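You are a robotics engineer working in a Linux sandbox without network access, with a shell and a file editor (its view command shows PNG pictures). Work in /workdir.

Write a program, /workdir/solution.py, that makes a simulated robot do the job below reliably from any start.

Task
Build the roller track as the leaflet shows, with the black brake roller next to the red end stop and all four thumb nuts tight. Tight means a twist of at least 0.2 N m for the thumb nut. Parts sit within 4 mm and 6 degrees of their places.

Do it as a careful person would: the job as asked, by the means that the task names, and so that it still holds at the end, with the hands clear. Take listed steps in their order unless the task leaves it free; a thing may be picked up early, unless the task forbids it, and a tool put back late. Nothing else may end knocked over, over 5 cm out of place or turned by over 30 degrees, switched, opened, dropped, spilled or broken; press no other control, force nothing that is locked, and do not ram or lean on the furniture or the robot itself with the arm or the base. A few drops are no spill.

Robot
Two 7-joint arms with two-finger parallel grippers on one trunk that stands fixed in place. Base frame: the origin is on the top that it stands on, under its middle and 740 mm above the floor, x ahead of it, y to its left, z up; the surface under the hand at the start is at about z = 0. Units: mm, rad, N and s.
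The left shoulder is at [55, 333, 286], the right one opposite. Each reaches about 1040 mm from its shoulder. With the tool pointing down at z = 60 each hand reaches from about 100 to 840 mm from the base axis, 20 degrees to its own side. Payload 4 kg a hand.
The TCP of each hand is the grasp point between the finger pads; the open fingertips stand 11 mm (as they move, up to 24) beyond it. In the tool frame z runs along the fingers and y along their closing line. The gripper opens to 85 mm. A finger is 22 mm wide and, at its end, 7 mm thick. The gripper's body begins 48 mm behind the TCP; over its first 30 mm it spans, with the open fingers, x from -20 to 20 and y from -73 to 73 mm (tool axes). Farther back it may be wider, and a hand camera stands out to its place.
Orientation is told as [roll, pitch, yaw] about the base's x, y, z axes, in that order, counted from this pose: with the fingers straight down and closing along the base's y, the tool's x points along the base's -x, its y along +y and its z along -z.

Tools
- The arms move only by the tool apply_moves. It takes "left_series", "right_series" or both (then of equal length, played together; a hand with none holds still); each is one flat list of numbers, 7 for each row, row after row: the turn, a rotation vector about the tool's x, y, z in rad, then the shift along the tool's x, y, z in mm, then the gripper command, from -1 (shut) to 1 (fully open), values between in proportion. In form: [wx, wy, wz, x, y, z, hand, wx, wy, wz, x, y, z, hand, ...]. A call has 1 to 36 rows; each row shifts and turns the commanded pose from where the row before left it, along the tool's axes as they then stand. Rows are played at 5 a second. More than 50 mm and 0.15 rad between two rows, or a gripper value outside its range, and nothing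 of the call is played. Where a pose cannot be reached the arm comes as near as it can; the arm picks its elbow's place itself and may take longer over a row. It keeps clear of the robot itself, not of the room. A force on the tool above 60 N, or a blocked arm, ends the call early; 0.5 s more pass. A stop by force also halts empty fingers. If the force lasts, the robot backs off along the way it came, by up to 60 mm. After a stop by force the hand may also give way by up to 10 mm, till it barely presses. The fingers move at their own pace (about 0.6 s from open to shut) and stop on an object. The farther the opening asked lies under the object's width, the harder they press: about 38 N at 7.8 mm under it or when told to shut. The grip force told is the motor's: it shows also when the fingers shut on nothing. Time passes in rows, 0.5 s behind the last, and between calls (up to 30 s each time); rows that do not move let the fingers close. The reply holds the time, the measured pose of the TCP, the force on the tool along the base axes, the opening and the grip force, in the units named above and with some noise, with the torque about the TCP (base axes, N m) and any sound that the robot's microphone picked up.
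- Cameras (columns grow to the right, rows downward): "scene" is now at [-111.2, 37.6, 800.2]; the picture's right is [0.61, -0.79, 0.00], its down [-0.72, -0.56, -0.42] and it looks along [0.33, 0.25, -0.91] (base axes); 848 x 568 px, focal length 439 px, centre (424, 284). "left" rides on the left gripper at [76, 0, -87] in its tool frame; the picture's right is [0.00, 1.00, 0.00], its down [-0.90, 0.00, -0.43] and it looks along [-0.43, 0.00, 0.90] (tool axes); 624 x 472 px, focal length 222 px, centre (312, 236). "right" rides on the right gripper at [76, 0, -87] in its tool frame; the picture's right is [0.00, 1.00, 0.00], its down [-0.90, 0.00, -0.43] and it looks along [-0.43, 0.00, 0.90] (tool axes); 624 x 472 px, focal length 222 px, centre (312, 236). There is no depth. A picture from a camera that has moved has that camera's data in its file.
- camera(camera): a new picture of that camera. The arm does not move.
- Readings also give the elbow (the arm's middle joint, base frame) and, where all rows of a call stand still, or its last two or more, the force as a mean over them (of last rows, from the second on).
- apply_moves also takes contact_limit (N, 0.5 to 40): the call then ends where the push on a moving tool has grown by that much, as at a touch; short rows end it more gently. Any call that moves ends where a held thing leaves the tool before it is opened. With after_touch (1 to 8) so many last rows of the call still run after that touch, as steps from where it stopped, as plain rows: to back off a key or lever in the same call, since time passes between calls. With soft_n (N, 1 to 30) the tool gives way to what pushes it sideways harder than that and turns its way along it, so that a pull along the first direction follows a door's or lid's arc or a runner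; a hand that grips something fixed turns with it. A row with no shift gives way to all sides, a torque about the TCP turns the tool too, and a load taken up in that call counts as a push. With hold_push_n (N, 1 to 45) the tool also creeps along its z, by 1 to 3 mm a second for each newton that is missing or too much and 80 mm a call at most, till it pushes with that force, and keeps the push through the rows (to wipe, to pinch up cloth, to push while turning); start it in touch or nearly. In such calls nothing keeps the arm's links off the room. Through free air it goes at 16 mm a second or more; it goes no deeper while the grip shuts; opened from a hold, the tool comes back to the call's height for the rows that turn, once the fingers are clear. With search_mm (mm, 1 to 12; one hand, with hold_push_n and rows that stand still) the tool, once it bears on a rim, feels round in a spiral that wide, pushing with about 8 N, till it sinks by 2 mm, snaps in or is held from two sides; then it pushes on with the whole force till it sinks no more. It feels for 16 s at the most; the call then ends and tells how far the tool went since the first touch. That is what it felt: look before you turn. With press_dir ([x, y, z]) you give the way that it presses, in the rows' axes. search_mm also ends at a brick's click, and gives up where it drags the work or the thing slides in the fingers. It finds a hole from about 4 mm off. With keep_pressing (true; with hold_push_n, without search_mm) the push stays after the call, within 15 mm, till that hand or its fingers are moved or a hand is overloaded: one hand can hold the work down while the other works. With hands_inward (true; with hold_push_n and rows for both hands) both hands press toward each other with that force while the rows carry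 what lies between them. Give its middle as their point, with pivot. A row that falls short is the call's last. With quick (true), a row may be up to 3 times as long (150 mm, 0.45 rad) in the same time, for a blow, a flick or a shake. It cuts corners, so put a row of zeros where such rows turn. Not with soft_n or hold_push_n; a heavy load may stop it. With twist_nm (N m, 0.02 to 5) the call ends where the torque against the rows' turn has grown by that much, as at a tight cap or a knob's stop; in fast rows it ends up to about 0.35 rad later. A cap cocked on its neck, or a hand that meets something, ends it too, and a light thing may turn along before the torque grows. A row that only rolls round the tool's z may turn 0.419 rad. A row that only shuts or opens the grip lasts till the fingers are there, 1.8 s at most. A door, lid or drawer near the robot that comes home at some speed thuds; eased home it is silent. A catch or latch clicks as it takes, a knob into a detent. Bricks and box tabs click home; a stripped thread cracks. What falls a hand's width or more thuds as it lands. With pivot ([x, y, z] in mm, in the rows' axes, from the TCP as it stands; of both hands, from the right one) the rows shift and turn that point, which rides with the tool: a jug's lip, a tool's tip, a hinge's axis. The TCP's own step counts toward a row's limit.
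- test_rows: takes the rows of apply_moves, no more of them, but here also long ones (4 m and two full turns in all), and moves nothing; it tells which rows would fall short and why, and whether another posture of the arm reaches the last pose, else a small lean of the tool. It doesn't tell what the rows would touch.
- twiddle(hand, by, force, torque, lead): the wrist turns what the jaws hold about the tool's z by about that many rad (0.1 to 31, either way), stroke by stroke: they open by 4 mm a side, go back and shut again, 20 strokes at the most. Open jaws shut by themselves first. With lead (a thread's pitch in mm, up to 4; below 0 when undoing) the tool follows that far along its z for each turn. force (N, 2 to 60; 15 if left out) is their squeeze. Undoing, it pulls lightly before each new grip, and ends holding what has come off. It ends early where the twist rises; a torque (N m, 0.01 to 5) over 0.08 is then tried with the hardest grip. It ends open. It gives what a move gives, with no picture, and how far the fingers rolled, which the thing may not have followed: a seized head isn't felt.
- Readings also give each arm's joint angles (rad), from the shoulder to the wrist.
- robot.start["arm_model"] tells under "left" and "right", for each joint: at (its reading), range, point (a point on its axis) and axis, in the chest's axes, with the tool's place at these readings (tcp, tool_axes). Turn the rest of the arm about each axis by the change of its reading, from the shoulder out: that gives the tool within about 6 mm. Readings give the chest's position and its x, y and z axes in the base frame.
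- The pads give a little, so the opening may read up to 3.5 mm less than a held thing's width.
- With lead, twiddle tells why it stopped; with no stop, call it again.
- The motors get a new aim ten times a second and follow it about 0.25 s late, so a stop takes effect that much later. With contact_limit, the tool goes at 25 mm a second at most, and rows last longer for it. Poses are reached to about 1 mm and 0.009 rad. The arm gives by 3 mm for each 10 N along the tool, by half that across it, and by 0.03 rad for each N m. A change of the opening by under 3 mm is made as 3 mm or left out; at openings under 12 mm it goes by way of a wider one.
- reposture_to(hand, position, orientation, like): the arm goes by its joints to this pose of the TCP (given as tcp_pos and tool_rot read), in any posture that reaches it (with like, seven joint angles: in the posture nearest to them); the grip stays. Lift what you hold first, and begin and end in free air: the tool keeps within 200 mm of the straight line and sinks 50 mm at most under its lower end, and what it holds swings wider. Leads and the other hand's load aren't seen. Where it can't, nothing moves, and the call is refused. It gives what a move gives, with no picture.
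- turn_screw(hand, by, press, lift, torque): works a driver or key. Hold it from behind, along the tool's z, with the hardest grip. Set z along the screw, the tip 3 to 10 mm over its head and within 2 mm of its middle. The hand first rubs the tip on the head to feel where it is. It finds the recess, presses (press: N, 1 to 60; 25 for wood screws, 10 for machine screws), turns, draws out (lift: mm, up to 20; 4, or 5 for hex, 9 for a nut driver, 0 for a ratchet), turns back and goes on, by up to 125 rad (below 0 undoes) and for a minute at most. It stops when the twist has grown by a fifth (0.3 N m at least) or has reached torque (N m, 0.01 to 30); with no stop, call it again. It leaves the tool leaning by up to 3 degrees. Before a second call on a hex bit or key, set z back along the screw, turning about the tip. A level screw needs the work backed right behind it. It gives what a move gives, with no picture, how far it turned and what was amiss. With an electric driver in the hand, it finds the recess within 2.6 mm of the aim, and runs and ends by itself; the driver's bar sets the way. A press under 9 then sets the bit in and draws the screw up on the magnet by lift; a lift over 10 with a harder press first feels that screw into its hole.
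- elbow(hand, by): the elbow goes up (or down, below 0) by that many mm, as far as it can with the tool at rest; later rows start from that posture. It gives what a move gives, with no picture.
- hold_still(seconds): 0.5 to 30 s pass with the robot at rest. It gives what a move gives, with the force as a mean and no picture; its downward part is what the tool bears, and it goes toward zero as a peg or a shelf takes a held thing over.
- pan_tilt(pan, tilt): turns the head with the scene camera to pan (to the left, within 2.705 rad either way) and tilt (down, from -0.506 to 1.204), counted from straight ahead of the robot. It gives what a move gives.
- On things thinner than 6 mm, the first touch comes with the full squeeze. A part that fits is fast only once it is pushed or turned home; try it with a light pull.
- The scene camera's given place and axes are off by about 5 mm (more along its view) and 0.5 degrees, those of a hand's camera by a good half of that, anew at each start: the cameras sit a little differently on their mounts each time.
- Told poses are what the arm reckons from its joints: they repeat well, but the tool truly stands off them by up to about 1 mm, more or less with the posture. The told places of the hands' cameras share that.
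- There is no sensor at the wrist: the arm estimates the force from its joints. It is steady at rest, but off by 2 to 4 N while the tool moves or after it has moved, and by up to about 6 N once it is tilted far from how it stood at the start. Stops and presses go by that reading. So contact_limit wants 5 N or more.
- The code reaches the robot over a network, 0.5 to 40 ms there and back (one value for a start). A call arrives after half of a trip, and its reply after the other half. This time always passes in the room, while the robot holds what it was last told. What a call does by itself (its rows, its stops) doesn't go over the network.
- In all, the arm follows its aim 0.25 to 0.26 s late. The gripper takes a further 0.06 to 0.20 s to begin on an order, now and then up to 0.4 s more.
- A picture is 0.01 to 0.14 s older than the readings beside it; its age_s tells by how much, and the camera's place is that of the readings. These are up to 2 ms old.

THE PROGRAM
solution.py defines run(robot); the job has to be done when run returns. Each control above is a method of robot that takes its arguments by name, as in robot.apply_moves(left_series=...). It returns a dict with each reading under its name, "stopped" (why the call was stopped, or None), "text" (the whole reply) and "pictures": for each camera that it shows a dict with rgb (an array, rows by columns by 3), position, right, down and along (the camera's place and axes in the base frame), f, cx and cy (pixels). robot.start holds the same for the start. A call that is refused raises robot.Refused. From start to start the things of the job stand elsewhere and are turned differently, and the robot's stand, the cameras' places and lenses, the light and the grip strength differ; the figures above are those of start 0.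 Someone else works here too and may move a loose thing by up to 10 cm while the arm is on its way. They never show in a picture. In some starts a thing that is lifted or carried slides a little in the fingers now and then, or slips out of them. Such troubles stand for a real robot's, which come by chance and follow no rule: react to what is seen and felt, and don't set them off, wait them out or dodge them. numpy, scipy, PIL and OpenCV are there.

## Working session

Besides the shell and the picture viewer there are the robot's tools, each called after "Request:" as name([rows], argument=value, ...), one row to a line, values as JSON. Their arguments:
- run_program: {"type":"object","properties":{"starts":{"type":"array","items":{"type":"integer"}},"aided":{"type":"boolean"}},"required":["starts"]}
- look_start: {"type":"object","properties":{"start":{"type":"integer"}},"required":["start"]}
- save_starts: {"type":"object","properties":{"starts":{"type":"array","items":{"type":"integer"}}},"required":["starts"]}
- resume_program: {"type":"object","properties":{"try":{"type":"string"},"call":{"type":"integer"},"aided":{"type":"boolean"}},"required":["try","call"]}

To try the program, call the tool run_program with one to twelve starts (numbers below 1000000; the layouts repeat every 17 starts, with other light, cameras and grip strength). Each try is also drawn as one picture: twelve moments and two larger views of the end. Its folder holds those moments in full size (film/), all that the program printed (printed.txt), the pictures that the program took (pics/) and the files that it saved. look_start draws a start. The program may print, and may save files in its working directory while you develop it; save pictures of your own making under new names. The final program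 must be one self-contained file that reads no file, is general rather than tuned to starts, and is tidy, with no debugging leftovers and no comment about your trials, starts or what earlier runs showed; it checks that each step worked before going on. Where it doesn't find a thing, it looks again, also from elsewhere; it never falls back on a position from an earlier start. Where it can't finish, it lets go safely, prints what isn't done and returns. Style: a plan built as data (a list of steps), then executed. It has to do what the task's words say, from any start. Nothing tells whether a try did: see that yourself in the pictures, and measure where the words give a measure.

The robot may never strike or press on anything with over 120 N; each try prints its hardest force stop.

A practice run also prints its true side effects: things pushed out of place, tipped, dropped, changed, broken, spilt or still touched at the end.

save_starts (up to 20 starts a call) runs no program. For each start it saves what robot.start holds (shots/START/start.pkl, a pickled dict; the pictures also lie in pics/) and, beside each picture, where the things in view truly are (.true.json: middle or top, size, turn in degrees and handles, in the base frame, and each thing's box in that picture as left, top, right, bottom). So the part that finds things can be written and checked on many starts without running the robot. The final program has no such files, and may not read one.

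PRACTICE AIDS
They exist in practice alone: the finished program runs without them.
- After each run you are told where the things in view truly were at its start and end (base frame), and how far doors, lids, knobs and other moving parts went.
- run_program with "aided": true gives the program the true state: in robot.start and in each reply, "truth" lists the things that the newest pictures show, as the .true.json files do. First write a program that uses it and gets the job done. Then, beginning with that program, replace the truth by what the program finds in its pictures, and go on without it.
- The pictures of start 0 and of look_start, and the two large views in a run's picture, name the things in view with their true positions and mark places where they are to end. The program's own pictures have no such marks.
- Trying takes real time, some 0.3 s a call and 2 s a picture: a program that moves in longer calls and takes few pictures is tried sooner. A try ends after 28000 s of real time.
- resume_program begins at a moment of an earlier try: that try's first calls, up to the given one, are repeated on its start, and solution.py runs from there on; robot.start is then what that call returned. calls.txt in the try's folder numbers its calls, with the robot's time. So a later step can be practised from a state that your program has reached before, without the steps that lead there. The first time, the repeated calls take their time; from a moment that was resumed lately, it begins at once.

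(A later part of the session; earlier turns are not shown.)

```bash
cd /workdir && sed -n 381,740p src/60_job.py
```

```text
            for yaw in np.arange(0, 2 * np.pi, np.pi / 3):
                goal = flat_pose(*spot[:2, 3], 12, yaw) @ pitched(-min(part.tipped, 1.25))
                for move in self.moves(part, lying, goal, turns=part.turns[:1]):
                    overhang = self.room.overhang(move.lying @ move.grip) + self.room.overhang(goal @ move.grip)
                    moves.append(replace(move, cost=move.cost + 3 * overhang, relay=True))
        return moves

    def choose(self, pieces, goal):
        """The best move that the robot can make with any of the pieces. What lies on the frame comes first."""
        for usual in (self.moves, self.relays):
            moves = []
            for piece in pieces:
                part = piece.part
                ways = self.rightings if part.tipped else self.exchanges if part.upright else usual
                bonus = 3 * piece.quality + 5 * self.on_frame(piece.pose, part.half[0])
                moves += [replace(move, cost=move.cost - bonus) for move in ways(part, piece.pose, goal)]
            for move in sorted(moves, key=lambda move: move.cost)[:12]:
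                self.use(move.arm)
                pick, put = (lifted(move.part, placed) @ move.grip for placed in (move.lying, move.goal))
                if move.arm.can_pass([pick, move.lying @ move.grip, pick, put, move.goal @ move.grip]) and (
                        move.taking is None or self.other(move.arm).can_pass([move.goal @ move.taking], later=True)):
                    self.move = move
                    return move
        return None

    # ------------------------------------------------------------ handling parts

    def approach(self, part, goal):
        """Bring a hand over a part, and measure the part from there."""
        pictures, fresh = self.pictures(), None
        for _ in range(30):
            view = fresh or next(pictures, None)
            if view is None:
                break
            pieces = self.find(part, view)
            if view is fresh:
                pieces = [piece for piece in pieces if piece.is_at(move.lying)] or pieces
            move = self.choose(pieces, goal)
            if move is None:
                fresh = None
                continue
            arm, kind = move.arm, move.part
            over = above(move.lying @ move.grip, kind.opening)
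            for older in self.views:
                older.outdated.append(move.lying)
            if view is fresh and apart(arm.aim, over) < 25 and angle_between(arm.aim, over) < 0.3:
                return move
            arm.opening = kind.opening
            self.travel(arm, over)
            fresh = self.look(arm, part in self.upset or self.on_frame(move.lying, kind.half[0]))
        raise Trouble(f"no {part.name} found within reach")

    def sidestep(self, part, lying):
        """How far the fingers keep off a roller's middle, to pass a close neighbour."""
        if part not in ROLLERS:
            return 0.0
        pieces = [piece for kind in ROLLERS for piece in self.find(kind, self.views[0])]
        others = [apply(inverse(lying), piece.pose[:3, 3]) for piece in pieces]
        return -1.6 * np.sign(sum(np.sign(y) for x, y, _ in others if abs(x) < 60 and 20 < abs(y) < 41))

    def pick(self, move):
        """Grip a part, and see where along it the fingers have closed."""
        arm, part = move.arm, move.part
        grip = move.lying @ flat_pose(0, self.sidestep(part, move.lying), 0) @ move.grip
        arm.settle(raised(grip, part.half[2] - part.tip_level + 12), 0.9 if part in ROLLERS else 1.8)
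        arm.reach_down(grip[2, 3])
        arm.grip(0)
        if not arm.holds(part):
            raise Trouble(f"the fingers did not get the {part.name}")
        along, _, up = apply(move.grip @ inverse(arm.tool), move.lying[:3, 3])
        arm.load = part, inverse(move.grip) @ flat_pose(along, 0, up)
        self.measure_load(arm, arm.look(), [1.5, 0.4, 0.3, 0.002, 0.004, 0.003])

    @staticmethod
    def measure_load(arm, view, spread=(1.0, 0.4, 1.5, 0.003, 0.02, 0.003)):
        """Update how the part sits in the fingers. A large slide or turn needs clear evidence."""
        part, hold = arm.load
        expected = view.tool @ hold
        best, share = fit(view, part.model, expected, spread, (5, 3, 2, 2))
        guesses = [] if NUT in (part, part.upright) else [slid(view, part, expected, 45)]
        if share < 0.5:
            guesses += [expected @ nudge([slide, 0, drop, 0, tilt, 0])
                        for slide, drop, tilt in product((0, -8, 8), (0, -6), (0, -0.15, 0.15))]
        for guess in guesses:
            placed, other = fit(view, part.model, guess, [4, 0.4, 3, 0.003, 0.05, 0.003], (10, 6, 3, 2))
            if other > share + 0.12 or np.linalg.norm((guess - expected)[:3, 3]) > 8 and other > share + 0.02:
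                best, share = placed, other
        if share < 0.3:
            raise Trouble(f"the {part.name} is not in the fingers as it should be")
        arm.load = part, inverse(view.tool) @ best

    def insert(self, step, move):
        """Carry the part over its seat, measure both in one picture, and set it in."""
        arm, part = move.arm, step.part
        turned = inverse(self.frame @ flat_pose(*step.seat)) @ move.goal
        outward = self.frame[:3, 1] * np.sign(step.seat[1]) * (part is RAIL)
        hover = pose(-24 * outward) @ lifted(part, move.goal) @ flat_pose(22 * (part is NUT), 0, 0)
        lead = (STUD_TOP if part in (RAIL, NUT) else BAR_TOP) + part.half[2] + 7 - step.seat[2]
        ends = np.outer((-1, 1), [{RAIL: STUD_X, NUT: 0}.get(part, BAR_Y), 0, 0]) - UP * part.half[2]
        for _ in range(3):
            if self.on_frame(arm.tool) and arm.is_caught():
                return
            self.travel(arm, hover @ inverse(arm.load[1]))
            view = arm.look()
            self.measure_load(arm, view)
            hold = arm.load[1]
            seat = self.seat_in(view, step, [(part.body, view.tool @ hold)]) @ turned @ inverse(hold)
            if np.isinf(effort(arm, self.room, seat[None], hand_spheres(part.opening))[0]):
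                break
            arm.settle(raised(seat, lead), 0.6, apply(hold, ends))
            arm.sink(seat[2, 3])
            if part is RAIL and arm.tool[2, 3] < seat[2, 3] + 8:
                arm.jiggle()
            if not arm.holds(part):
                break
            if arm.tool[2, 3] < seat[2, 3] + (3.5 if part in (RAIL, NUT) else 7) and apart(arm.tool, seat) < 4:
                return
        if not (arm.holds(part) and self.on_frame(arm.tool) and arm.is_caught()):
            raise Trouble(f"the {part.name} did not go into its seat")

    def hand_over(self, move):
        """Pass a fallen part to the other hand, which gets it upright, and lay it down again."""
        giver, taker, part = move.arm, self.other(move.arm), move.part
        self.travel(giver, move.goal @ inverse(giver.load[1]))
        self.measure_load(giver, giver.look())
        grip = giver.tool @ giver.load[1] @ move.taking
        taker.opening = part.upright.opening + 12
        self.travel(taker, grip @ STAND_OFF)
        if not taker.ease(grip):
            taker.grip(0)
        leaving = giver if taker.holds(part.upright) else taker
        taker.load = part.upright, inverse(move.taking) @ ON_SIDE
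        leaving.load = None
        leaving.grip(part.opening if leaving is giver else part.upright.opening + 12)
        self.arm = self.other(leaving)
        leaving.line(leaving.aim @ STAND_OFF)
        self.recover()

    def set_down(self, arm, spot):
        """Lay the part on the table."""
        self.travel(arm, lifted(arm.load[0], spot) @ inverse(arm.load[1]))
        with suppress(Trouble):
            self.measure_load(arm, arm.look())
        arm.ease(raised(spot, -2) @ inverse(arm.load[1]))

    def release(self, arm, opening, in_depth=False):
        """Let go, rise and look at the place."""
        arm.load = None
        arm.grip(opening)
        arm.line(above(arm.aim, opening), 20)
        return self.look(arm, in_depth)

    def recover(self):
        """After trouble: empty the hand with care, and see how things stand."""
        arm = self.arm
        if arm is None or arm.parked:
            return
        with suppress(Trouble):
            self.use(arm)
        if arm.load is not None and arm.holds(arm.load[0]):
            part, hold = arm.load
            placed = arm.aim @ hold
            yaws = heading(placed) + np.array([0, -0.8, 0.8, 1.6])
            spots = list(islice(self.free_spots(part, placed[:3, 3], yaws), 400))
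            costs = [effort(arm, self.room, [spot, lifted(part, spot)] @ inverse(hold), arm.spheres).max()
                     + row_count(arm.polar_now(), arm.polar([spot] @ inverse(hold))[0]) / 30 for spot in spots]
            for index in np.argsort(costs)[:np.isfinite(costs).sum()][:15:5]:
                with suppress(Trouble, self.robot.Refused):
                    self.set_down(arm, spots[index])
                    break
            if arm.holds(part):
                arm.ease(raised(arm.aim, part.half[2] - (arm.aim @ hold)[2, 3] - 2))
        self.release(arm, max(arm.width + 7, 34))

    # ------------------------------------------------------------ the plan's actions

    def survey(self, _):
        """Find the frame, the wall and the leaflet."""
        if self.views:
            pan, tilt = self.robot.start["head pan, tilt"]
            self.robot.pan_tilt(pan=pan + 0.35 * (-1) ** len(self.views), tilt=min(tilt, 1.1))
            self.look_from_head()
        else:
            for view in [arm.first_view for arm in self.arms] + [View(self.robot.start["pictures"]["scene"])]:
                self.keep(view)
        score, frame = search_frame(self.views)
        if score < 0.4:
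            raise Trouble("the frame is not in view")
        self.room.find_wall(frame)
        self.frame = flat_pose(*frame[:3, 3], heading(self.room.wall) - ACROSS)
        behind = TABLE.inside(self.frame @ flat_pose(0, 195, 0), 400, 135)
        score, self.room.leaflet = search_leaflet(self.views, TABLE, behind, self.frame, heading(self.room.wall))
        if score < 0.45:
            raise Trouble("the leaflet is not in view")

    def calibrate(self, _):
        """Let each hand see the frame from several sides; that measures the frame and the hand's camera."""
        tops = apply(self.frame, np.vstack(FRAME_TOPS))
        views = {}
        for arm in reversed(self.arms):
            self.use(arm)
            arm.opening, arm.mount, views[arm] = 85, MOUNT, []
            for spin in sorted((0.9, 2.4, 3.9, 5.4), reverse=bool(arm.polar_now()[3] > np.pi)):
                cost, tool = self.viewpoint(arm, tops, 150, (spin - 0.3, spin, spin + 0.3))
                if cost < 7:
                    self.travel(arm, tool)
                    views[arm].append(arm.look())
        frame, doubt = self.frame, 20.0
        for arm in sorted(self.arms, key=lambda arm: np.linalg.norm(arm.shoulder - frame[:3, 3])):
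            shifts = (0, -9, 9, -18, 18) if doubt > 1 else (0,)    # one edge of a slot can pass for the other
            results = [calibrate(views[arm], frame @ flat_pose(shift, 0, 0), doubt) for shift in shifts]
            error, measured, share = max(results, key=lambda result: result[2])
            if share < 0.45:
                raise Trouble("the frame was not seen well")
            arm.mount = MOUNT @ error
            for view in views[arm]:
                view.camera = view.tool @ arm.mount
                del view.free
            frame, doubt = levelled(measured), 0.7
        views = sum(views.values(), [])
        self.frame = frame if stop_end_votes(views, frame) > 0 else frame @ flat_pose(0, 0, 0, np.pi)
        leaflet = self.room.leaflet
        window = Window(*leaflet[:2, 3], 300, 300, 2.5)
        score, place = search_leaflet(views, window, window.inside(leaflet, 40, 40), frame, heading(leaflet))
        self.room.leaflet = place if score > 0.6 else leaflet
        for view in views:
            self.room.note(view)
        self.views.appendleft(views[-1])

    def fit(self, step):
        """Take a part to its seat, by way of a spot on the table if no hand reaches both."""
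        part, goal = step.part, self.frame @ flat_pose(*step.seat)
        for _ in range(6):
            move = self.approach(part, goal)
            placed = self.seated(step, self.views[0]) if overlap(part, move.lying, goal) else None
            if placed is None:
                self.pick(move)
                if move.taking is not None:
                    self.hand_over(move)
                    continue
                if move.relay:
                    self.set_down(move.arm, move.goal)
                    self.release(move.arm, move.part.opening)
                    continue
                self.insert(step, move)
                placed = self.seated(step, self.release(move.arm, part.opening, part is RAIL))
            if placed is not None:
                self.fitted[step] = placed
                return
            break
        raise Trouble(f"the {part.name} is not in its seat")

    def wrenches(self, stud):
        """For each hand and lean, the ranges of yaws in which it can turn a nut, each with its worth."""
        backs = grid((-7, 0, 7), np.array([-1, 1]) * (NUT.opening / 2 + 15), [finger_tip(NUT.opening) - 6])
        for arm, lean in product(self.arms, (0, -0.3, 0.3, -0.42, 0.42)):
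            grip = NUT.grip(0, lean)
            room_for_elbow = self.room.to_wall(np.array([arm.shoulder, (arm.shoulder + stud) / 2])).min()
            half = np.clip((room_for_elbow - 140) / 130, 1.2, 2.4)
            yaws = np.arctan2(*(stud - arm.shoulder)[1::-1]) + np.pi + np.arange(-half, half + 0.01, 0.1)
            tools = np.array([flat_pose(*stud, yaw) @ grip for yaw in yaws])
            free = (arm.leeway(tools) > 0.05) & (self.room.clearance(tools, hand_spheres(NUT.opening)) > 12)
            x, y, _ = ride(inverse(self.frame) @ tools, backs).T
            past_stop = ((np.abs(x - SLOTS[5]) > STOP.half[1] + 3) | (np.abs(y) > STOP.half[0] + 3)).all(0)
            worth = (0.3 if lean else 1) * (1.5 if arm is self.arm else 1)
            for usable, share in ((free & past_stop, 1), (free, 0.05)):    # open fingers can brush the end stop
                for low, high in stretches(yaws, usable):
                    if high - low > 0.55:
                        yield share * worth * (high - low), Wrench(arm, stud, lean, low, high)

    def tighten(self, step):
        """Run a nut down and on past its seat, until the pads slip and the wrist feels it resist."""
        stud = apply(self.frame, [*step.seat[:2], NUT_TIGHT + 0.5])
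        _, wrench = max(self.wrenches(stud), key=lambda way: way[0], default=(0, None))
        if wrench is None:
            raise Trouble("no hand can turn this nut")
        arm = wrench.arm
        self.use(arm)
        arm.opening = NUT.opening
        over = above(wrench.tool(wrench.yaw), NUT.opening)
        if apart(arm.aim, over) > 8 or angle_between(arm.aim, over) > 0.1:
            self.travel(arm, over)
            self.look(arm)
        nut = self.seated(step, self.views[0])
        if nut is None:
            fitting = next(other for other in PLAN if other.seat == step.seat)
            self.fitted.pop(fitting, None)
            self.turned[step.seat] = 0.0
            self.fit(fitting)
            raise Trouble("the nut had left its stud")
        wrench.put_on(nut)
        for _ in range(4):    # the thread may take only after some turns
            goal = max(THREAD + OVERRUN, self.turned[step.seat] + 2 * np.pi)
            while self.turned[step.seat] < goal:
                self.turned[step.seat] += wrench.turn(goal + 0.3 - self.turned[step.seat])
            tight = wrench.meets_resistance()
            if tight:
                break
        wrench.turn(1.5)    # a stop by twist eases back a little, so a plain stroke comes last
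        if self.seated(step, self.release(arm, NUT.opening)) is None or not tight:
            raise Trouble("the nut is not tight")

    def inspect(self, _):
        """See that all parts are still in their seats."""
        unseen = list(self.fitted)
        for target in (None, *unseen):
            if target is None:
                view = self.look_at(self.frame[:3, 3], 120, 190)
            elif target in unseen:
                view = self.look_at(self.fitted[target][:3, 3], 40, 150)
            else:
                continue
            unseen = [step for step in unseen if view is None or self.seated(step, view) is None]
        if unseen:
            raise Trouble("not confirmed: " + ", ".join(step.text for step in unseen))

    def leave(self):
        for arm in sorted(self.arms, key=lambda arm: arm is not self.arm):
            with suppress(Trouble):
                self.park(arm)

    def carry_out(self, step):
        """Try a step several times. Returns whether it is done."""
        for _ in range(1 if step.action == "inspect" else ATTEMPTS):
            self.move = None
            try:
                getattr(self, step.action)(step)
                return True
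            except (Trouble, self.robot.Refused) as trouble:
                print(f"{step.text}: {trouble}")
                self.upset.add(step.part)
                self.failed += [self.move] if self.move else []
            with suppress(Trouble, self.robot.Refused):
                self.recover()
        return False


def overlap(part, a, b):
    """Whether two poses of a part can only be the same piece."""
    along, across = np.abs(apply(inverse(b), a[:3, 3])[:2])
    return along < 1.2 * part.half[0] and across < part.half[1] + 6


def stretches(values, chosen):
    """The first and the last value of each unbroken run of chosen ones."""
    changes = np.flatnonzero(np.diff(np.concatenate([[0], chosen, [0]])))
    return zip(values[changes[::2]], values[changes[1::2] - 1])


def run(robot):
    job = Job(robot)
    left_to_do = list(PLAN)
    while left_to_do and job.carry_out(left_to_do[0]):
        left_to_do.pop(0)
    if job.frame is not None:
        job.leave()
    print("Not done: " + "; ".join(step.text for step in left_to_do) if left_to_do else "The track is built.")
```

```bash
cd /workdir && cat dv.py res.py lg.sh t2.py dev.py; ls runs/041_start45 | head -20; ls runs/041_start45/film; ls runs/041_start45/pics | tail -60
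```

```text
from sol import *
import pickle,json,time,glob
from mont import mont
np.set_printoptions(precision=2,suppress=True,linewidth=200)
def L(f): return pickle.load(open(f,'rb'))
def LV(f,h,mount=MOUNT):
    c=L(f);return View(c,c['st'][h+'_tcp_pos'],c['st'][h+'_width'],mount)
def draw(v,things,box=None,s=2,grip=False,pts=()):
    im=cv2.resize(np.ascontiguousarray(v.rgb[...,::-1]).astype(np.uint8),None,fx=s,fy=s,interpolation=cv2.INTER_CUBIC)
    for solids,P in things:
        p,n=outline(v,solids,P,v.free,2.5)
        if len(p):
            for q in v.project(apply(P,p)): cv2.circle(im,tuple(np.round((q+.5)*s-.5).astype(int)),0 if s<4 else 1,(255,0,255),-1)
    for q in pts: cv2.circle(im,tuple(np.round((np.array(q)+.5)*s-.5).astype(int)),1,(0,255,255),-1)
    if grip:
        c,_=cv2.findContours(cv2.resize(v.free,None,fx=s,fy=s,interpolation=0).astype(np.uint8),cv2.RETR_LIST,cv2.CHAIN_APPROX_NONE);cv2.drawContours(im,c,-1,(0,0,255),1)
    if box: im=im[box[1]*s:box[3]*s,box[0]*s:box[2]*s]
    return im
def p6(T): return np.r_[T[:3,3],1000*turn_vector(T[:3,:3])]
import os
def pics(run):
    run=glob.glob(f'runs/{run:03d}_*')[0] if isinstance(run,int) else run
    ks=sorted(glob.glob(run+'/c[0-9]*.pkl'));ps=sorted((p for p in glob.glob(run+'/pics/*.png') if not os.path.basename(p).startswith('000_')),key=lambda p:int(os.path.basename(p).split('_')[0]))
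    return {int(os.path.basename(k)[1:5]):(k,p) for k,p in zip(ks,ps[len(ps)-len(ks):])}
def RV(run,n,mounts=None):
    k,p=pics(run)[n];c=L(k);c['rgb']=cv2.imread(p)[...,::-1];h=c['cam']
    if h=='scene': v=View(c)
    else: v=View(c,c['st'][h+'_tcp_pos'],c['st'][h+'_width'],mounts[h] if mounts else c.get('mount',MOUNT))
    v.c=c;return v
def RUN(r,s): return f'runs/{r:03d}_start{s}'
PARTS={p.name:p for p in (ROLLER,BRAKE,STOP,RAIL,NUT)}
def TP(v,part):
    return [flat_pose(*x['centre'],np.radians(x['yaw'])+(np.pi/2 if part in(ROLLER,BRAKE,STOP) else 0)) for x in (v.c['truth'] or []) if x['name']==part.name]
def save(name,ims,cols=2):
    h=max(i.shape[0] for i in ims);w=max(i.shape[1] for i in ims);rows=-(-len(ims)//cols)
    o=np.zeros((rows*h,cols*w,3),np.uint8)
    for k,i in enumerate(ims):
        if i.ndim==2: i=np.repeat((np.clip(i,0,1)*255).astype(np.uint8)[...,None],3,2)
        o[k//cols*h:k//cols*h+i.shape[0],k%cols*w:k%cols*w+i.shape[1]]=i
    cv2.imwrite('v/'+name+'.png',o)
def crop(m,box,s): return cv2.resize(m[box[1]:box[3],box[0]:box[2]],None,fx=s,fy=s,interpolation=0)
def boxat(v,p,w=80,h=110):
    c=v.project(p).astype(int);x=int(np.clip(c[0]-w,0,v.shape[1]-2*w));y=int(np.clip(c[1]-h,0,v.shape[0]-2*h));return (x,y,x+2*w,y+2*h)
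def fit_part(v,part,*a,**k): return fit(v,part.model,*a,**k)
def JOB(run,k):
    S=L(run+f'/s{k:02d}.pkl');J=Job.__new__(Job);J.frame=S['frame'];J.room=Room.__new__(Room);J.room.__dict__.update(S['room']);J.room.leaflet=S['room'].get('leaflet') if 'leaflet' in S['room'] else S['room']['leaflets'][0];J.fitted={PLAN[i]:v for i,v in S['fitted'].items()};J.upset=set();J.turned=defaultdict(float);return J
def show(ps): return '; '.join(f"{p.quality:.2f} {'F%d '%np.degrees(p.part.tipped) if p.part.upright else ''}{p.pose[:3,3].round()} {np.degrees(heading(p.pose)):.0f}" for p in ps)
"""res.py RUN START K [exp.py]: solution.py that resumes at plan step K"""
import sys,pickle,base64,zlib,subprocess,numpy as np,glob
r,s,k=map(int,sys.argv[1:4]);run=f'runs/{r:03d}_start{s}'
S=pickle.load(open(f'{run}/s{k:02d}.pkl','rb'));S['room']['bare']=(S['room']['bare']*255).astype(np.uint8)
st=pickle.load(open(f'shots/{s%17}/start.pkl','rb'))
pic={}
for f in sorted(glob.glob(run+'/c[0-9]*.pkl'))[:12]:
    c=pickle.load(open(f,'rb'))
    if c['cam']!='scene': pic[c['cam']]=({a:c[a] for a in ('position','right','down','along','f','cx','cy')},c['st'][c['cam']+'_tcp_pos'])
S['pic']=pic;S['arm_model']=st['arm_model'];S['k']=k
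def plain(x):
    if isinstance(x,np.ndarray): return ('ND',x.tobytes(),str(x.dtype),x.shape)
    if isinstance(x,dict): return {a:plain(b) for a,b in x.items()}
    if isinstance(x,(list,tuple)): return [plain(b) for b in x]
    return x.item() if isinstance(x,np.generic) else x
blob=base64.b64encode(zlib.compress(pickle.dumps(plain(S)))).decode()
open('_res.py','w').write(f'''import base64,zlib
def _un(x):
    if isinstance(x,tuple): return np.frombuffer(x[1],x[2]).reshape(x[3]).copy()
    if isinstance(x,dict): return {{a:_un(b) for a,b in x.items()}}
    return [_un(b) for b in x] if isinstance(x,list) else x
_S=_un(_pk.loads(zlib.decompress(base64.b64decode("{blob}"))))
def _run(r):
    r.start=dict(r.start);r.start['arm_model']=_S['arm_model']
    if 'left_tcp_pos' not in r.start: r.start.update(r.hold_still(seconds=0.5))
    r.start['pictures']={{h:dict(p,rgb=np.zeros((472,624,3))) for h,(p,t) in _S['pic'].items()}}
    job=Job(r);r.job=job
    for a,d in zip(job.arms,_S['arms']):
        a.mount,a.parked,a.opening=d['mount'],d['parked'],d['opening'];a.first_view=View(r.start['pictures'][a.name],_S['pic'][a.name][1],85)
        if a.name==_S['arm']: job.arm=a
    job.frame=_S['frame'];job.room.__dict__.update(_S['room']);job.room.bare=job.room.bare.astype(np.float32)/255
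    job.fitted={{PLAN[i]:v for i,v in _S['fitted'].items()}}
    job.keep(job.arm.look());job.upset={{PLAN[_S['k']].part}}
    if 'experiment' in globals(): return experiment(job)
    for step in PLAN[_S['k']:]:
        if not job.carry_out(step): print('FAILED',step.text);break
''')
subprocess.run(['python3','build.py','dev.py','_res.py']+sys.argv[4:]);print('resume at call',S['call'])
#!/bin/bash
# lg.sh run start pattern before after
f=runs/$(printf %03d $1)_start$2/log.txt
grep -v "pic \|^   find.*  \.$" $f | sed "s/{'contact_limit': 12}/CL/; s/the force on the tool changed by as much as was asked.*/TOUCH/; s/; the commanded pose is now the measured one//; s/'press_dir': \[[^]]*\]//; s/  */ /g; s/apply //" | grep -m${6:-1} -B$4 -A$5 -- "$3" | cut -c1-${W:-190}
from dv import *
import sys
for s in map(int,sys.argv[2:]):
    run=RUN(int(sys.argv[1]),s);F=L(run+'/s03.pkl')['frame'];print('start',s)
    last=None
    for f in sorted(glob.glob(run+'/c[0-9]*.pkl')):
        c=L(f);o={}
        for x in c['truth'] or []:
            p=apply(inverse(F),x['centre'])
            if x['name'] in PARTS and x['name']!='thumb nut' and abs(p[0])<180 and abs(p[1])<80 and p[2]<66 and p[2]>25:
                k=('R%+d'%np.sign(p[1])) if x['name']=='guide rail' else 'x%d'%min(SLOTS,key=lambda q:abs(q-p[0]))
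                o[k]=p
        if last is None: last={}
        ch={k:p for k,p in o.items() if k not in last or np.abs(p-last[k]).max()>1.2}
        if ch: print('  ',f[-8:-4],' '.join(f'{k}:{p[0]:.0f},{p[1]:.1f},{p[2]:.0f}' for k,p in ch.items()))
        last.update(ch)
import pickle as _pk, traceback as _tb, time as _tm
np.set_printoptions(precision=1,suppress=True,linewidth=200)
def p6(T): return np.r_[T[:3,3],1000*turn_vector(T[:3,:3])].round(1)
def p4(T): return None if T is None else np.r_[T[:3,3],np.degrees(heading(T)),np.degrees(np.arcsin(T[2,0]))].round(1)
_LOG=[None]
def log(*a):
    if _LOG[0] is None: _LOG[0]=open('log.txt','w')
    _print(*a,file=_LOG[0],flush=True)
import builtins as _bi
_print=_bi.print
def print(*a): _print(*a);log('PRINT',*a)
class Rec:
    def __init__(s,robot):
        s._r=robot;s.start=robot.start;s.Refused=robot.Refused;s.n=0;s.last=dict(robot.start);s.truth=robot.start.get('truth');s.job=None;s.t=0
    def __getattr__(s,name):
        def f(**k):
            try: r=getattr(s._r,name)(**k)
            except s.Refused as e:
                log('   REFUSED',name,e);raise
            s.n+=1;s.t=r.get('time_s',s.t)
            if r.get('truth'): s.truth=r['truth']
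            if name=='camera':
                d=dict(r['pictures'][k['camera']]);d['st']={a:b for a,b in s.last.items() if a not in('pictures','truth')};d['truth']=r.get('truth');d['cam']=k['camera']
                for a in s.job.arms:
                    if a.name==k['camera']: d['mount']=a.mount;d['load']=a.load and (a.load[0].name,a.load[1])
                d['frame']=s.job.frame
                d.pop('rgb');_pk.dump(d,open(f'c{s.n:04d}.pkl','wb'));log(f'   [{s.n} pic {k["camera"]}]')
            elif name!='test_rows':
                s.last={a:b for a,b in r.items() if a not in('pictures','truth')}
                extra=[l for l in r['text'].split('\n') if not l.startswith(('time_s','left_','right_','chest','head','left joints','right joints'))]
                h='left' if 'left_series' in k else 'right' if 'right_series' in k else k.get('hand','left')
                o={a:b for a,b in k.items() if not a.endswith('series')}
                log(f'   [{s.n} {name[:5]} {h[0]} {len(k.get(h+"_series",[]))//7} t={s.t}]',o or '',np.array(r[h+'_tcp_pos']),'w',r[h+'_width'],r[h+'_finger_force'],'F',np.array(r[h+'_contact_force']),'Tz',r[h+'_torque'][2],'q',np.array(r[h+'_joint angles'])[[0,1,2,6]],' | '.join(extra))
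            elif 'fall short' in r['text']: log('   test',r['text'][:300].replace('\n',' | '))
            return r
        return f
def _wrap(cls,name,show):
    f=getattr(cls,name)
    def g(s,*a,**k):
        r=f(s,*a,**k)
        try: m=show(s,r,*a,**k)
        except Exception as e: m='show failed '+repr(e)
        if m: log('  ',name,m)
        return r
    setattr(cls,name,g)
def _kind(p): return f' FALLEN{np.degrees(p.tipped):.0f}' if p.upright else ''
def _near(J,part,T):
    c=[x for x in (J.robot.truth or []) if x['name']==part.name]
    if not c or T is None: return ''
    x=min(c,key=lambda x:np.linalg.norm(np.array(x['centre'])-T[:3,3]))
    dy=(np.degrees(heading(T))-x['yaw']-(90 if part in(ROLLER,BRAKE,STOP) else 0)+90)%180-90
    return f" err {T[:3,3]-x['centre']}"+('' if part is NUT else f' {dy:.1f}')
_wrap(Job,'find',lambda s,r,part,v:f'{part.name} '+'; '.join(f'{x.quality:.2f}{_kind(x.part)} {p4(x.pose)}{_near(s,part,x.pose)}' for x in r)+' .')
_wrap(Job,'choose',lambda s,m,pl,g:('none' if pl else '') if m is None else f'{_kind(m.part)} {m.arm.name} {m.cost:.2f} {p4(m.lying)} lean {-np.arcsin(m.grip[0,2]):.1f} off {m.grip[0,3]:.0f} relay {m.relay}')
_ml=Job.measure_load
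def _m(s,arm,v,*a):
    part,hold=arm.load;_ml(arm,v,*a);r=arm.load[1];log('   measure_load',p6(r@TOOL4),'change',p6(inverse(hold)@r)[[0,2,4]],_near(s,part,v.tool@r));return r
Job.measure_load=_m
_wrap(Job,'seat_in',lambda s,r,v,st,h:f'{p6(inverse(s.frame@flat_pose(*st.seat))@r)}')
_wrap(Job,'seated',lambda s,r,st,v:f'{st.text} '+('NONE'+_near(s,st.part,s.frame@flat_pose(*st.seat)) if r is None else f'{p6(inverse(s.frame@flat_pose(*st.seat))@r)}'+_near(s,st.part,r)))
_wrap(Job,'calibrate',lambda s,r,st:f'{p4(s.frame)} '+' '.join(str(p6(inverse(MOUNT)@a.mount)) for a in s.arms)+' leaflet '+str(p4(s.room.leaflet)))
_wrap(Job,'survey',lambda s,r,st:f'{p4(s.frame)} wall {p4(s.room.wall)} leaflet '+str(p4(s.room.leaflet)))
TOOL4=pose([0,0,0],TOOL_DOWN)
_wrap(Wrench,'turn',lambda s,r,a:f'stroke {r:.1f} lean {s.lean}')
_wrap(Wrench,'meets_resistance',lambda s,r:f'{r}')
_co=Job.carry_out
def _c(s,step):
    s.robot.job=s;i=PLAN.index(step)
    log(f'== {i} {step.text} call {s.robot.n} t={s.robot.t} cpu={_tm.process_time():.0f}')
    _pk.dump(dict(frame=s.frame,room=s.room.__dict__,fitted={PLAN.index(k):v for k,v in s.fitted.items()},arm=s.arm and s.arm.name,
        arms=[dict(mount=a.mount,parked=a.parked,opening=a.opening,aim=a.aim) for a in s.arms],call=s.robot.n),open(f's{i:02d}.pkl','wb'))
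    return _co(s,step)
Job.carry_out=_c
_run=run
def run(robot):
    r=Rec(robot)
    try: _run(r)
    except Exception:
        log(_tb.format_exc());_print(_tb.format_exc()[-600:])
    log('END',r.n,r.t,'MB',__import__('resource').getrusage(0).ru_maxrss//1024)
c0003.pkl
c0005.pkl
c0007.pkl
c0009.pkl
c0012.pkl
c0014.pkl
c0016.pkl
c0018.pkl
c0021.pkl
c0028.pkl
c0030.pkl
c0037.pkl
c0040.pkl
c0046.pkl
c0048.pkl
c0053.pkl
c0056.pkl
c0061.pkl
c0063.pkl
c0070.pkl
00_0s.png
01_52s.png
02_86s.png
03_136s.png
04_206s.png
05_293s.png
06_458s.png
07_600s.png
08_739s.png
09_860s.png
10_931s.png
11_1048s.png
590_right.json
590_right.png
594_left.json
594_left.png
596_left.json
596_left.png
599_left.json
599_left.png
600_scene.json
600_scene.png
602_left.json
602_left.png
604_left.json
604_left.png
606_left.json
606_left.png
608_left.json
608_left.png
610_left.json
610_left.png
612_left.json
612_left.png
614_left.json
614_left.png
616_left.json
616_left.png
619_right.json
619_right.png
622_left.json
622_left.png
625_left.json
625_left.png
628_left.json
628_left.png
629_scene.json
629_scene.png
631_left.json
631_left.png
633_left.json
633_left.png
635_left.json
635_left.png
637_left.json
637_left.png
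639_left.json
639_left.png
641_left.json
641_left.png
643_left.json
643_left.png
645_left.json
645_left.png
648_right.json
648_right.png
651_left.json
651_left.png
654_left.json
654_left.png
657_left.json
657_left.png
```

```bash
cd /workdir && W=220 ./lg.sh 41 45 "left the tool" 6 40 | head -150
```

```text
 find thumb nut 0.83 [ 157.6 -235. 8. 0.1 -0. ] err [ 0.6 -1. -0. ]; 0.78 [ 70.8 -208. 8. -0.2 0. ] err [-0.2 0. -0. ]; 0.78 [ 185.3 -290.8 8. -0.1 -0. ] err [ 0.3 -0.8 -0. ] .
 choose left -0.90 [ 70.8 -208. 8. -135.2 -0. ] lean -0.4 off -7 relay False
 [241 l 2 t=373.2] [ 74.4 -202.4 50.6] w 36.0 0.0 F [0. 0.1 0.8] Tz 0.17 q [ 1.1 0.8 -0.4 -1.9] 
 [242 l 5 t=374.8] CL [ 74.2 -201.9 29. ] w 36.0 0.1 F [1. 0.1 2.7] Tz 0.22 q [ 1.1 0.8 -0.4 -1.9] 
 [243 l 1 t=375.7] [ 74.4 -202. 29.8] w 26.0 23.4 F [0.8 0.9 1.4] Tz 0.16 q [ 1.1 0.8 -0.4 -1.9] 
 measure_load [ 1.7 0. 22.9 -0. 400.7 -0. ] change [0.6 0. 0.7] err [ 0.2 -0.2 -0. ]
 [245 l 22 t=377.3] [ 83.7 -198.2 112.2] w 0.0 18.9 F [-0.6 -1.6 0.1] Tz 0.06 q [ 1.1 0.7 -0.4 -1.9] stopped in row 6 (left hand): the held thing left the tool
PRINT fit thumb nut 2: stopped in row 6 (left hand): the held thing left the tool
 [246 l 1 t=378.4] [ 84.1 -198.2 112. ] w 34.1 0.0 F [ 0.6 -1.4 0.8] Tz 0.03 q [ 1.1 0.7 -0.4 -1.9] 
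 [247 l 2 t=379.4] [ 83.4 -197.7 147.4] w 34.1 0.0 F [ 0. -1.4 2.3] Tz -0.1 q [ 1.1 0.6 -0.4 -2. ] 
 find thumb nut 0.80 [ 157.8 -234.6 8. -0.4 0. ] err [ 0.8 -0.6 0. ]; 0.79 [ 185.4 -290. 8. -0.1 -0. ] err [ 0.4 0. -0. ]; 0.74 [ 70.2 -207.6 8. -0.1 0. ] err [ 0.2 0.4 -0. ] .
 choose left -1.09 [ 157.8 -234.6 8. -135.4 -0. ] lean -0.2 off -4 relay False
 [250 l 4 t=381.2] [ 161. -232.6 109.1] w 36.9 0.1 F [-0.1 -0.3 1. ] Tz 0.04 q [ 1.2 0.8 -0.2 -2.1] 
 [252 l 4 t=382.6] [ 238.1 -309.7 124.1] w 36.9 0.0 F [-1.5 0.6 1.5] Tz 0.16 q [ 1.1 1. -0.2 -2. ] 
 [254 l 4 t=383.9] [ 159.9 -231.5 109.7] w 36.9 0.1 F [ 0.9 -1.7 0.9] Tz 0.0 q [ 1.2 0.7 -0.2 -2.1] 
 find thumb nut 0.85 [ 157.6 -234.5 8.2 -0.2 0. ] err [ 0.6 -0.5 0.2]; 0.81 [ 185.3 -290. 8.2 -0.2 0. ] err [ 0.3 -0. 0.2]; 0.80 [ 70.1 -207.6 8.1 -0. 0. ] err [0.1 0.4 0.1] .
 choose left -1.28 [ 157.6 -234.5 8.2 -135.2 -0. ] lean -0.2 off -4 relay False
 [256 l 2 t=385.7] [ 160. -232.9 53.8] w 36.9 0.2 F [-0.8 -0.8 2.1] Tz 0.13 q [ 1.2 0.8 -0.2 -2.1] 
 [257 l 5 t=387.2] CL [ 160.9 -231.9 29.3] w 36.9 0.0 F [-0.1 -1.9 2.3] Tz 0.21 q [ 1.2 0.9 -0.2 -2.1] 
 [258 l 1 t=388.1] [ 160.9 -231.9 29.2] w 26.0 24.1 F [-0.1 -1.8 2.2] Tz 0.22 q [ 1.2 0.9 -0.2 -2.1] 
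 measure_load [ -0. 0. 21.5 -0. 200.5 0. ] change [ 0.1 -0. 0.5] err [-0.1 0. 0.2]
 [260 l 21 t=391.1] [351.5 -2.7 115.7] w 0.0 19.7 F [-1.2 -1.4 0. ] Tz -0.08 q [ 0.5 0.7 -0.4 -0.9] stopped in row 13 (left hand): the held thing left the tool
PRINT fit thumb nut 2: stopped in row 13 (left hand): the held thing left the tool
 [261 l 1 t=392.2] [351.9 -2.8 115.8] w 34.1 0.1 F [-0.1 -1.6 0.9] Tz -0.1 q [ 0.5 0.7 -0.4 -0.9] 
 [262 l 2 t=393.1] [351.7 -2.1 150.7] w 34.1 0.1 F [-1.5 -1.4 -1.1] Tz 0.04 q [ 0.5 0.6 -0.4 -0.9] 
 find thumb nut 0.81 [ 185.3 -290. 8.2 -0.2 0. ] err [ 0.3 -0. 0.2]; 0.80 [ 70.1 -207.6 8.1 -0. 0. ] err [0.1 0.4 0.1] .
 choose left -0.88 [ 185.3 -290. 8.2 -157.7 -0. ] lean -0.2 off -4 relay False
 [265 l 10 t=396.2] [ 188. -288.8 109. ] w 36.9 0.0 F [-0.3 -0.5 0.8] Tz -0.08 q [ 1.1 0.9 -0.3 -1.7] 
 [267 l 4 t=397.5] [ 147.4 -186.5 124.2] w 36.9 0.0 F [-0.2 -2.3 1.1] Tz -0.05 q [ 1.1 0.7 -0.3 -1.7] 
 [269 l 4 t=398.9] [ 188.8 -288.7 109.2] w 36.9 0.0 F [-0.4 0.1 0.8] Tz 0.05 q [ 1.1 1. -0.3 -1.7] 
 find thumb nut 0.85 [ 185.4 -290. 8.5 0.1 0. ] err [0.4 0. 0.5]; 0.67 [ 70. -207.7 8.2 0.1 0. ] err [0. 0.3 0.2] .
 choose left -1.14 [ 185.4 -290. 8.5 -157.4 -0. ] lean -0.2 off -4 relay False
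 [271 l 2 t=400.5] [ 188.5 -288.3 53.7] w 36.9 0.1 F [-1.3 -0.7 1.4] Tz 0.04 q [ 1.1 1. -0.3 -1.7] 
 [272 l 5 t=402.0] CL [ 188.5 -288.5 29.4] w 36.9 0.0 F [-1. -0.1 2.5] Tz 0.16 q [ 1.1 1. -0.3 -1.7] 
 [273 l 1 t=403.1] [ 188.4 -288.4 29.2] w 26.4 24.0 F [-0.9 -0.1 2.4] Tz 0.16 q [ 1.1 1. -0.3 -1.7] 
 measure_load [ 0.7 0. 21.1 0. 200.6 0. ] change [ 0.1 -0. 0.6] err [0.2 0.2 0.4]
 [275 l 23 t=408.3] [373.2 241.2 114.5] w 26.4 23.8 F [-1.6 -2.7 -0.3] Tz -0.06 q [-0.1 0.5 -0.7 0.5] 
 measure_load [ 0.6 0. 21.3 0. 211.4 0. ] change [ 0.1 -0.2 10.8] err [ 0.2 -0.2 0.5]
 seat_in [0. 0. 0. 0. 0. 0.]
 [277 l 1 t=409.1] [372.4 219. 97. ] w 26.4 24.4 F [-0.3 -0.2 0.4] Tz -0.12 q [ 0. 0.6 -0.7 0.4] 
 [278 l 3 t=410.2] [374.6 219.1 98.4] w 26.4 24.0 F [-0.7 -2. 0. ] Tz -0.06 q [ 0. 0.6 -0.7 0.4] 
 [279 l 3 t=411.3] [373.2 219. 97.8] w 26.4 23.6 F [-1.1 -1.2 1. ] Tz -0.11 q [ 0. 0.6 -0.7 0.4] 
 [280 l 4 t=412.6] CL [373.2 218.1 83.3] w 26.4 23.7 F [-1.3 -1.1 7. ] Tz -0.02 q [ 0.1 0.6 -0.6 0.4] 
 [281 l 1 t=414.0] [373.1 218.1 83.2] w 36.3 0.1 F [-1.1 -1. 1.3] Tz -0.02 q [ 0.1 0.6 -0.6 0.4] 
 [282 l 2 t=414.9] [372.7 218.2 116.9] w 36.3 0.1 F [-0.6 -1.1 -1.4] Tz -0.4 q [ 0. 0.5 -0.7 0.4] 
 seated fit thumb nut 2 [ 0.2 -0.3 -0.5 0. -0.1 0. ] err [ 0.1 0.7 -0.6]
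== 13 tighten thumb nut 2 call 283 t=414.9 cpu=16
```

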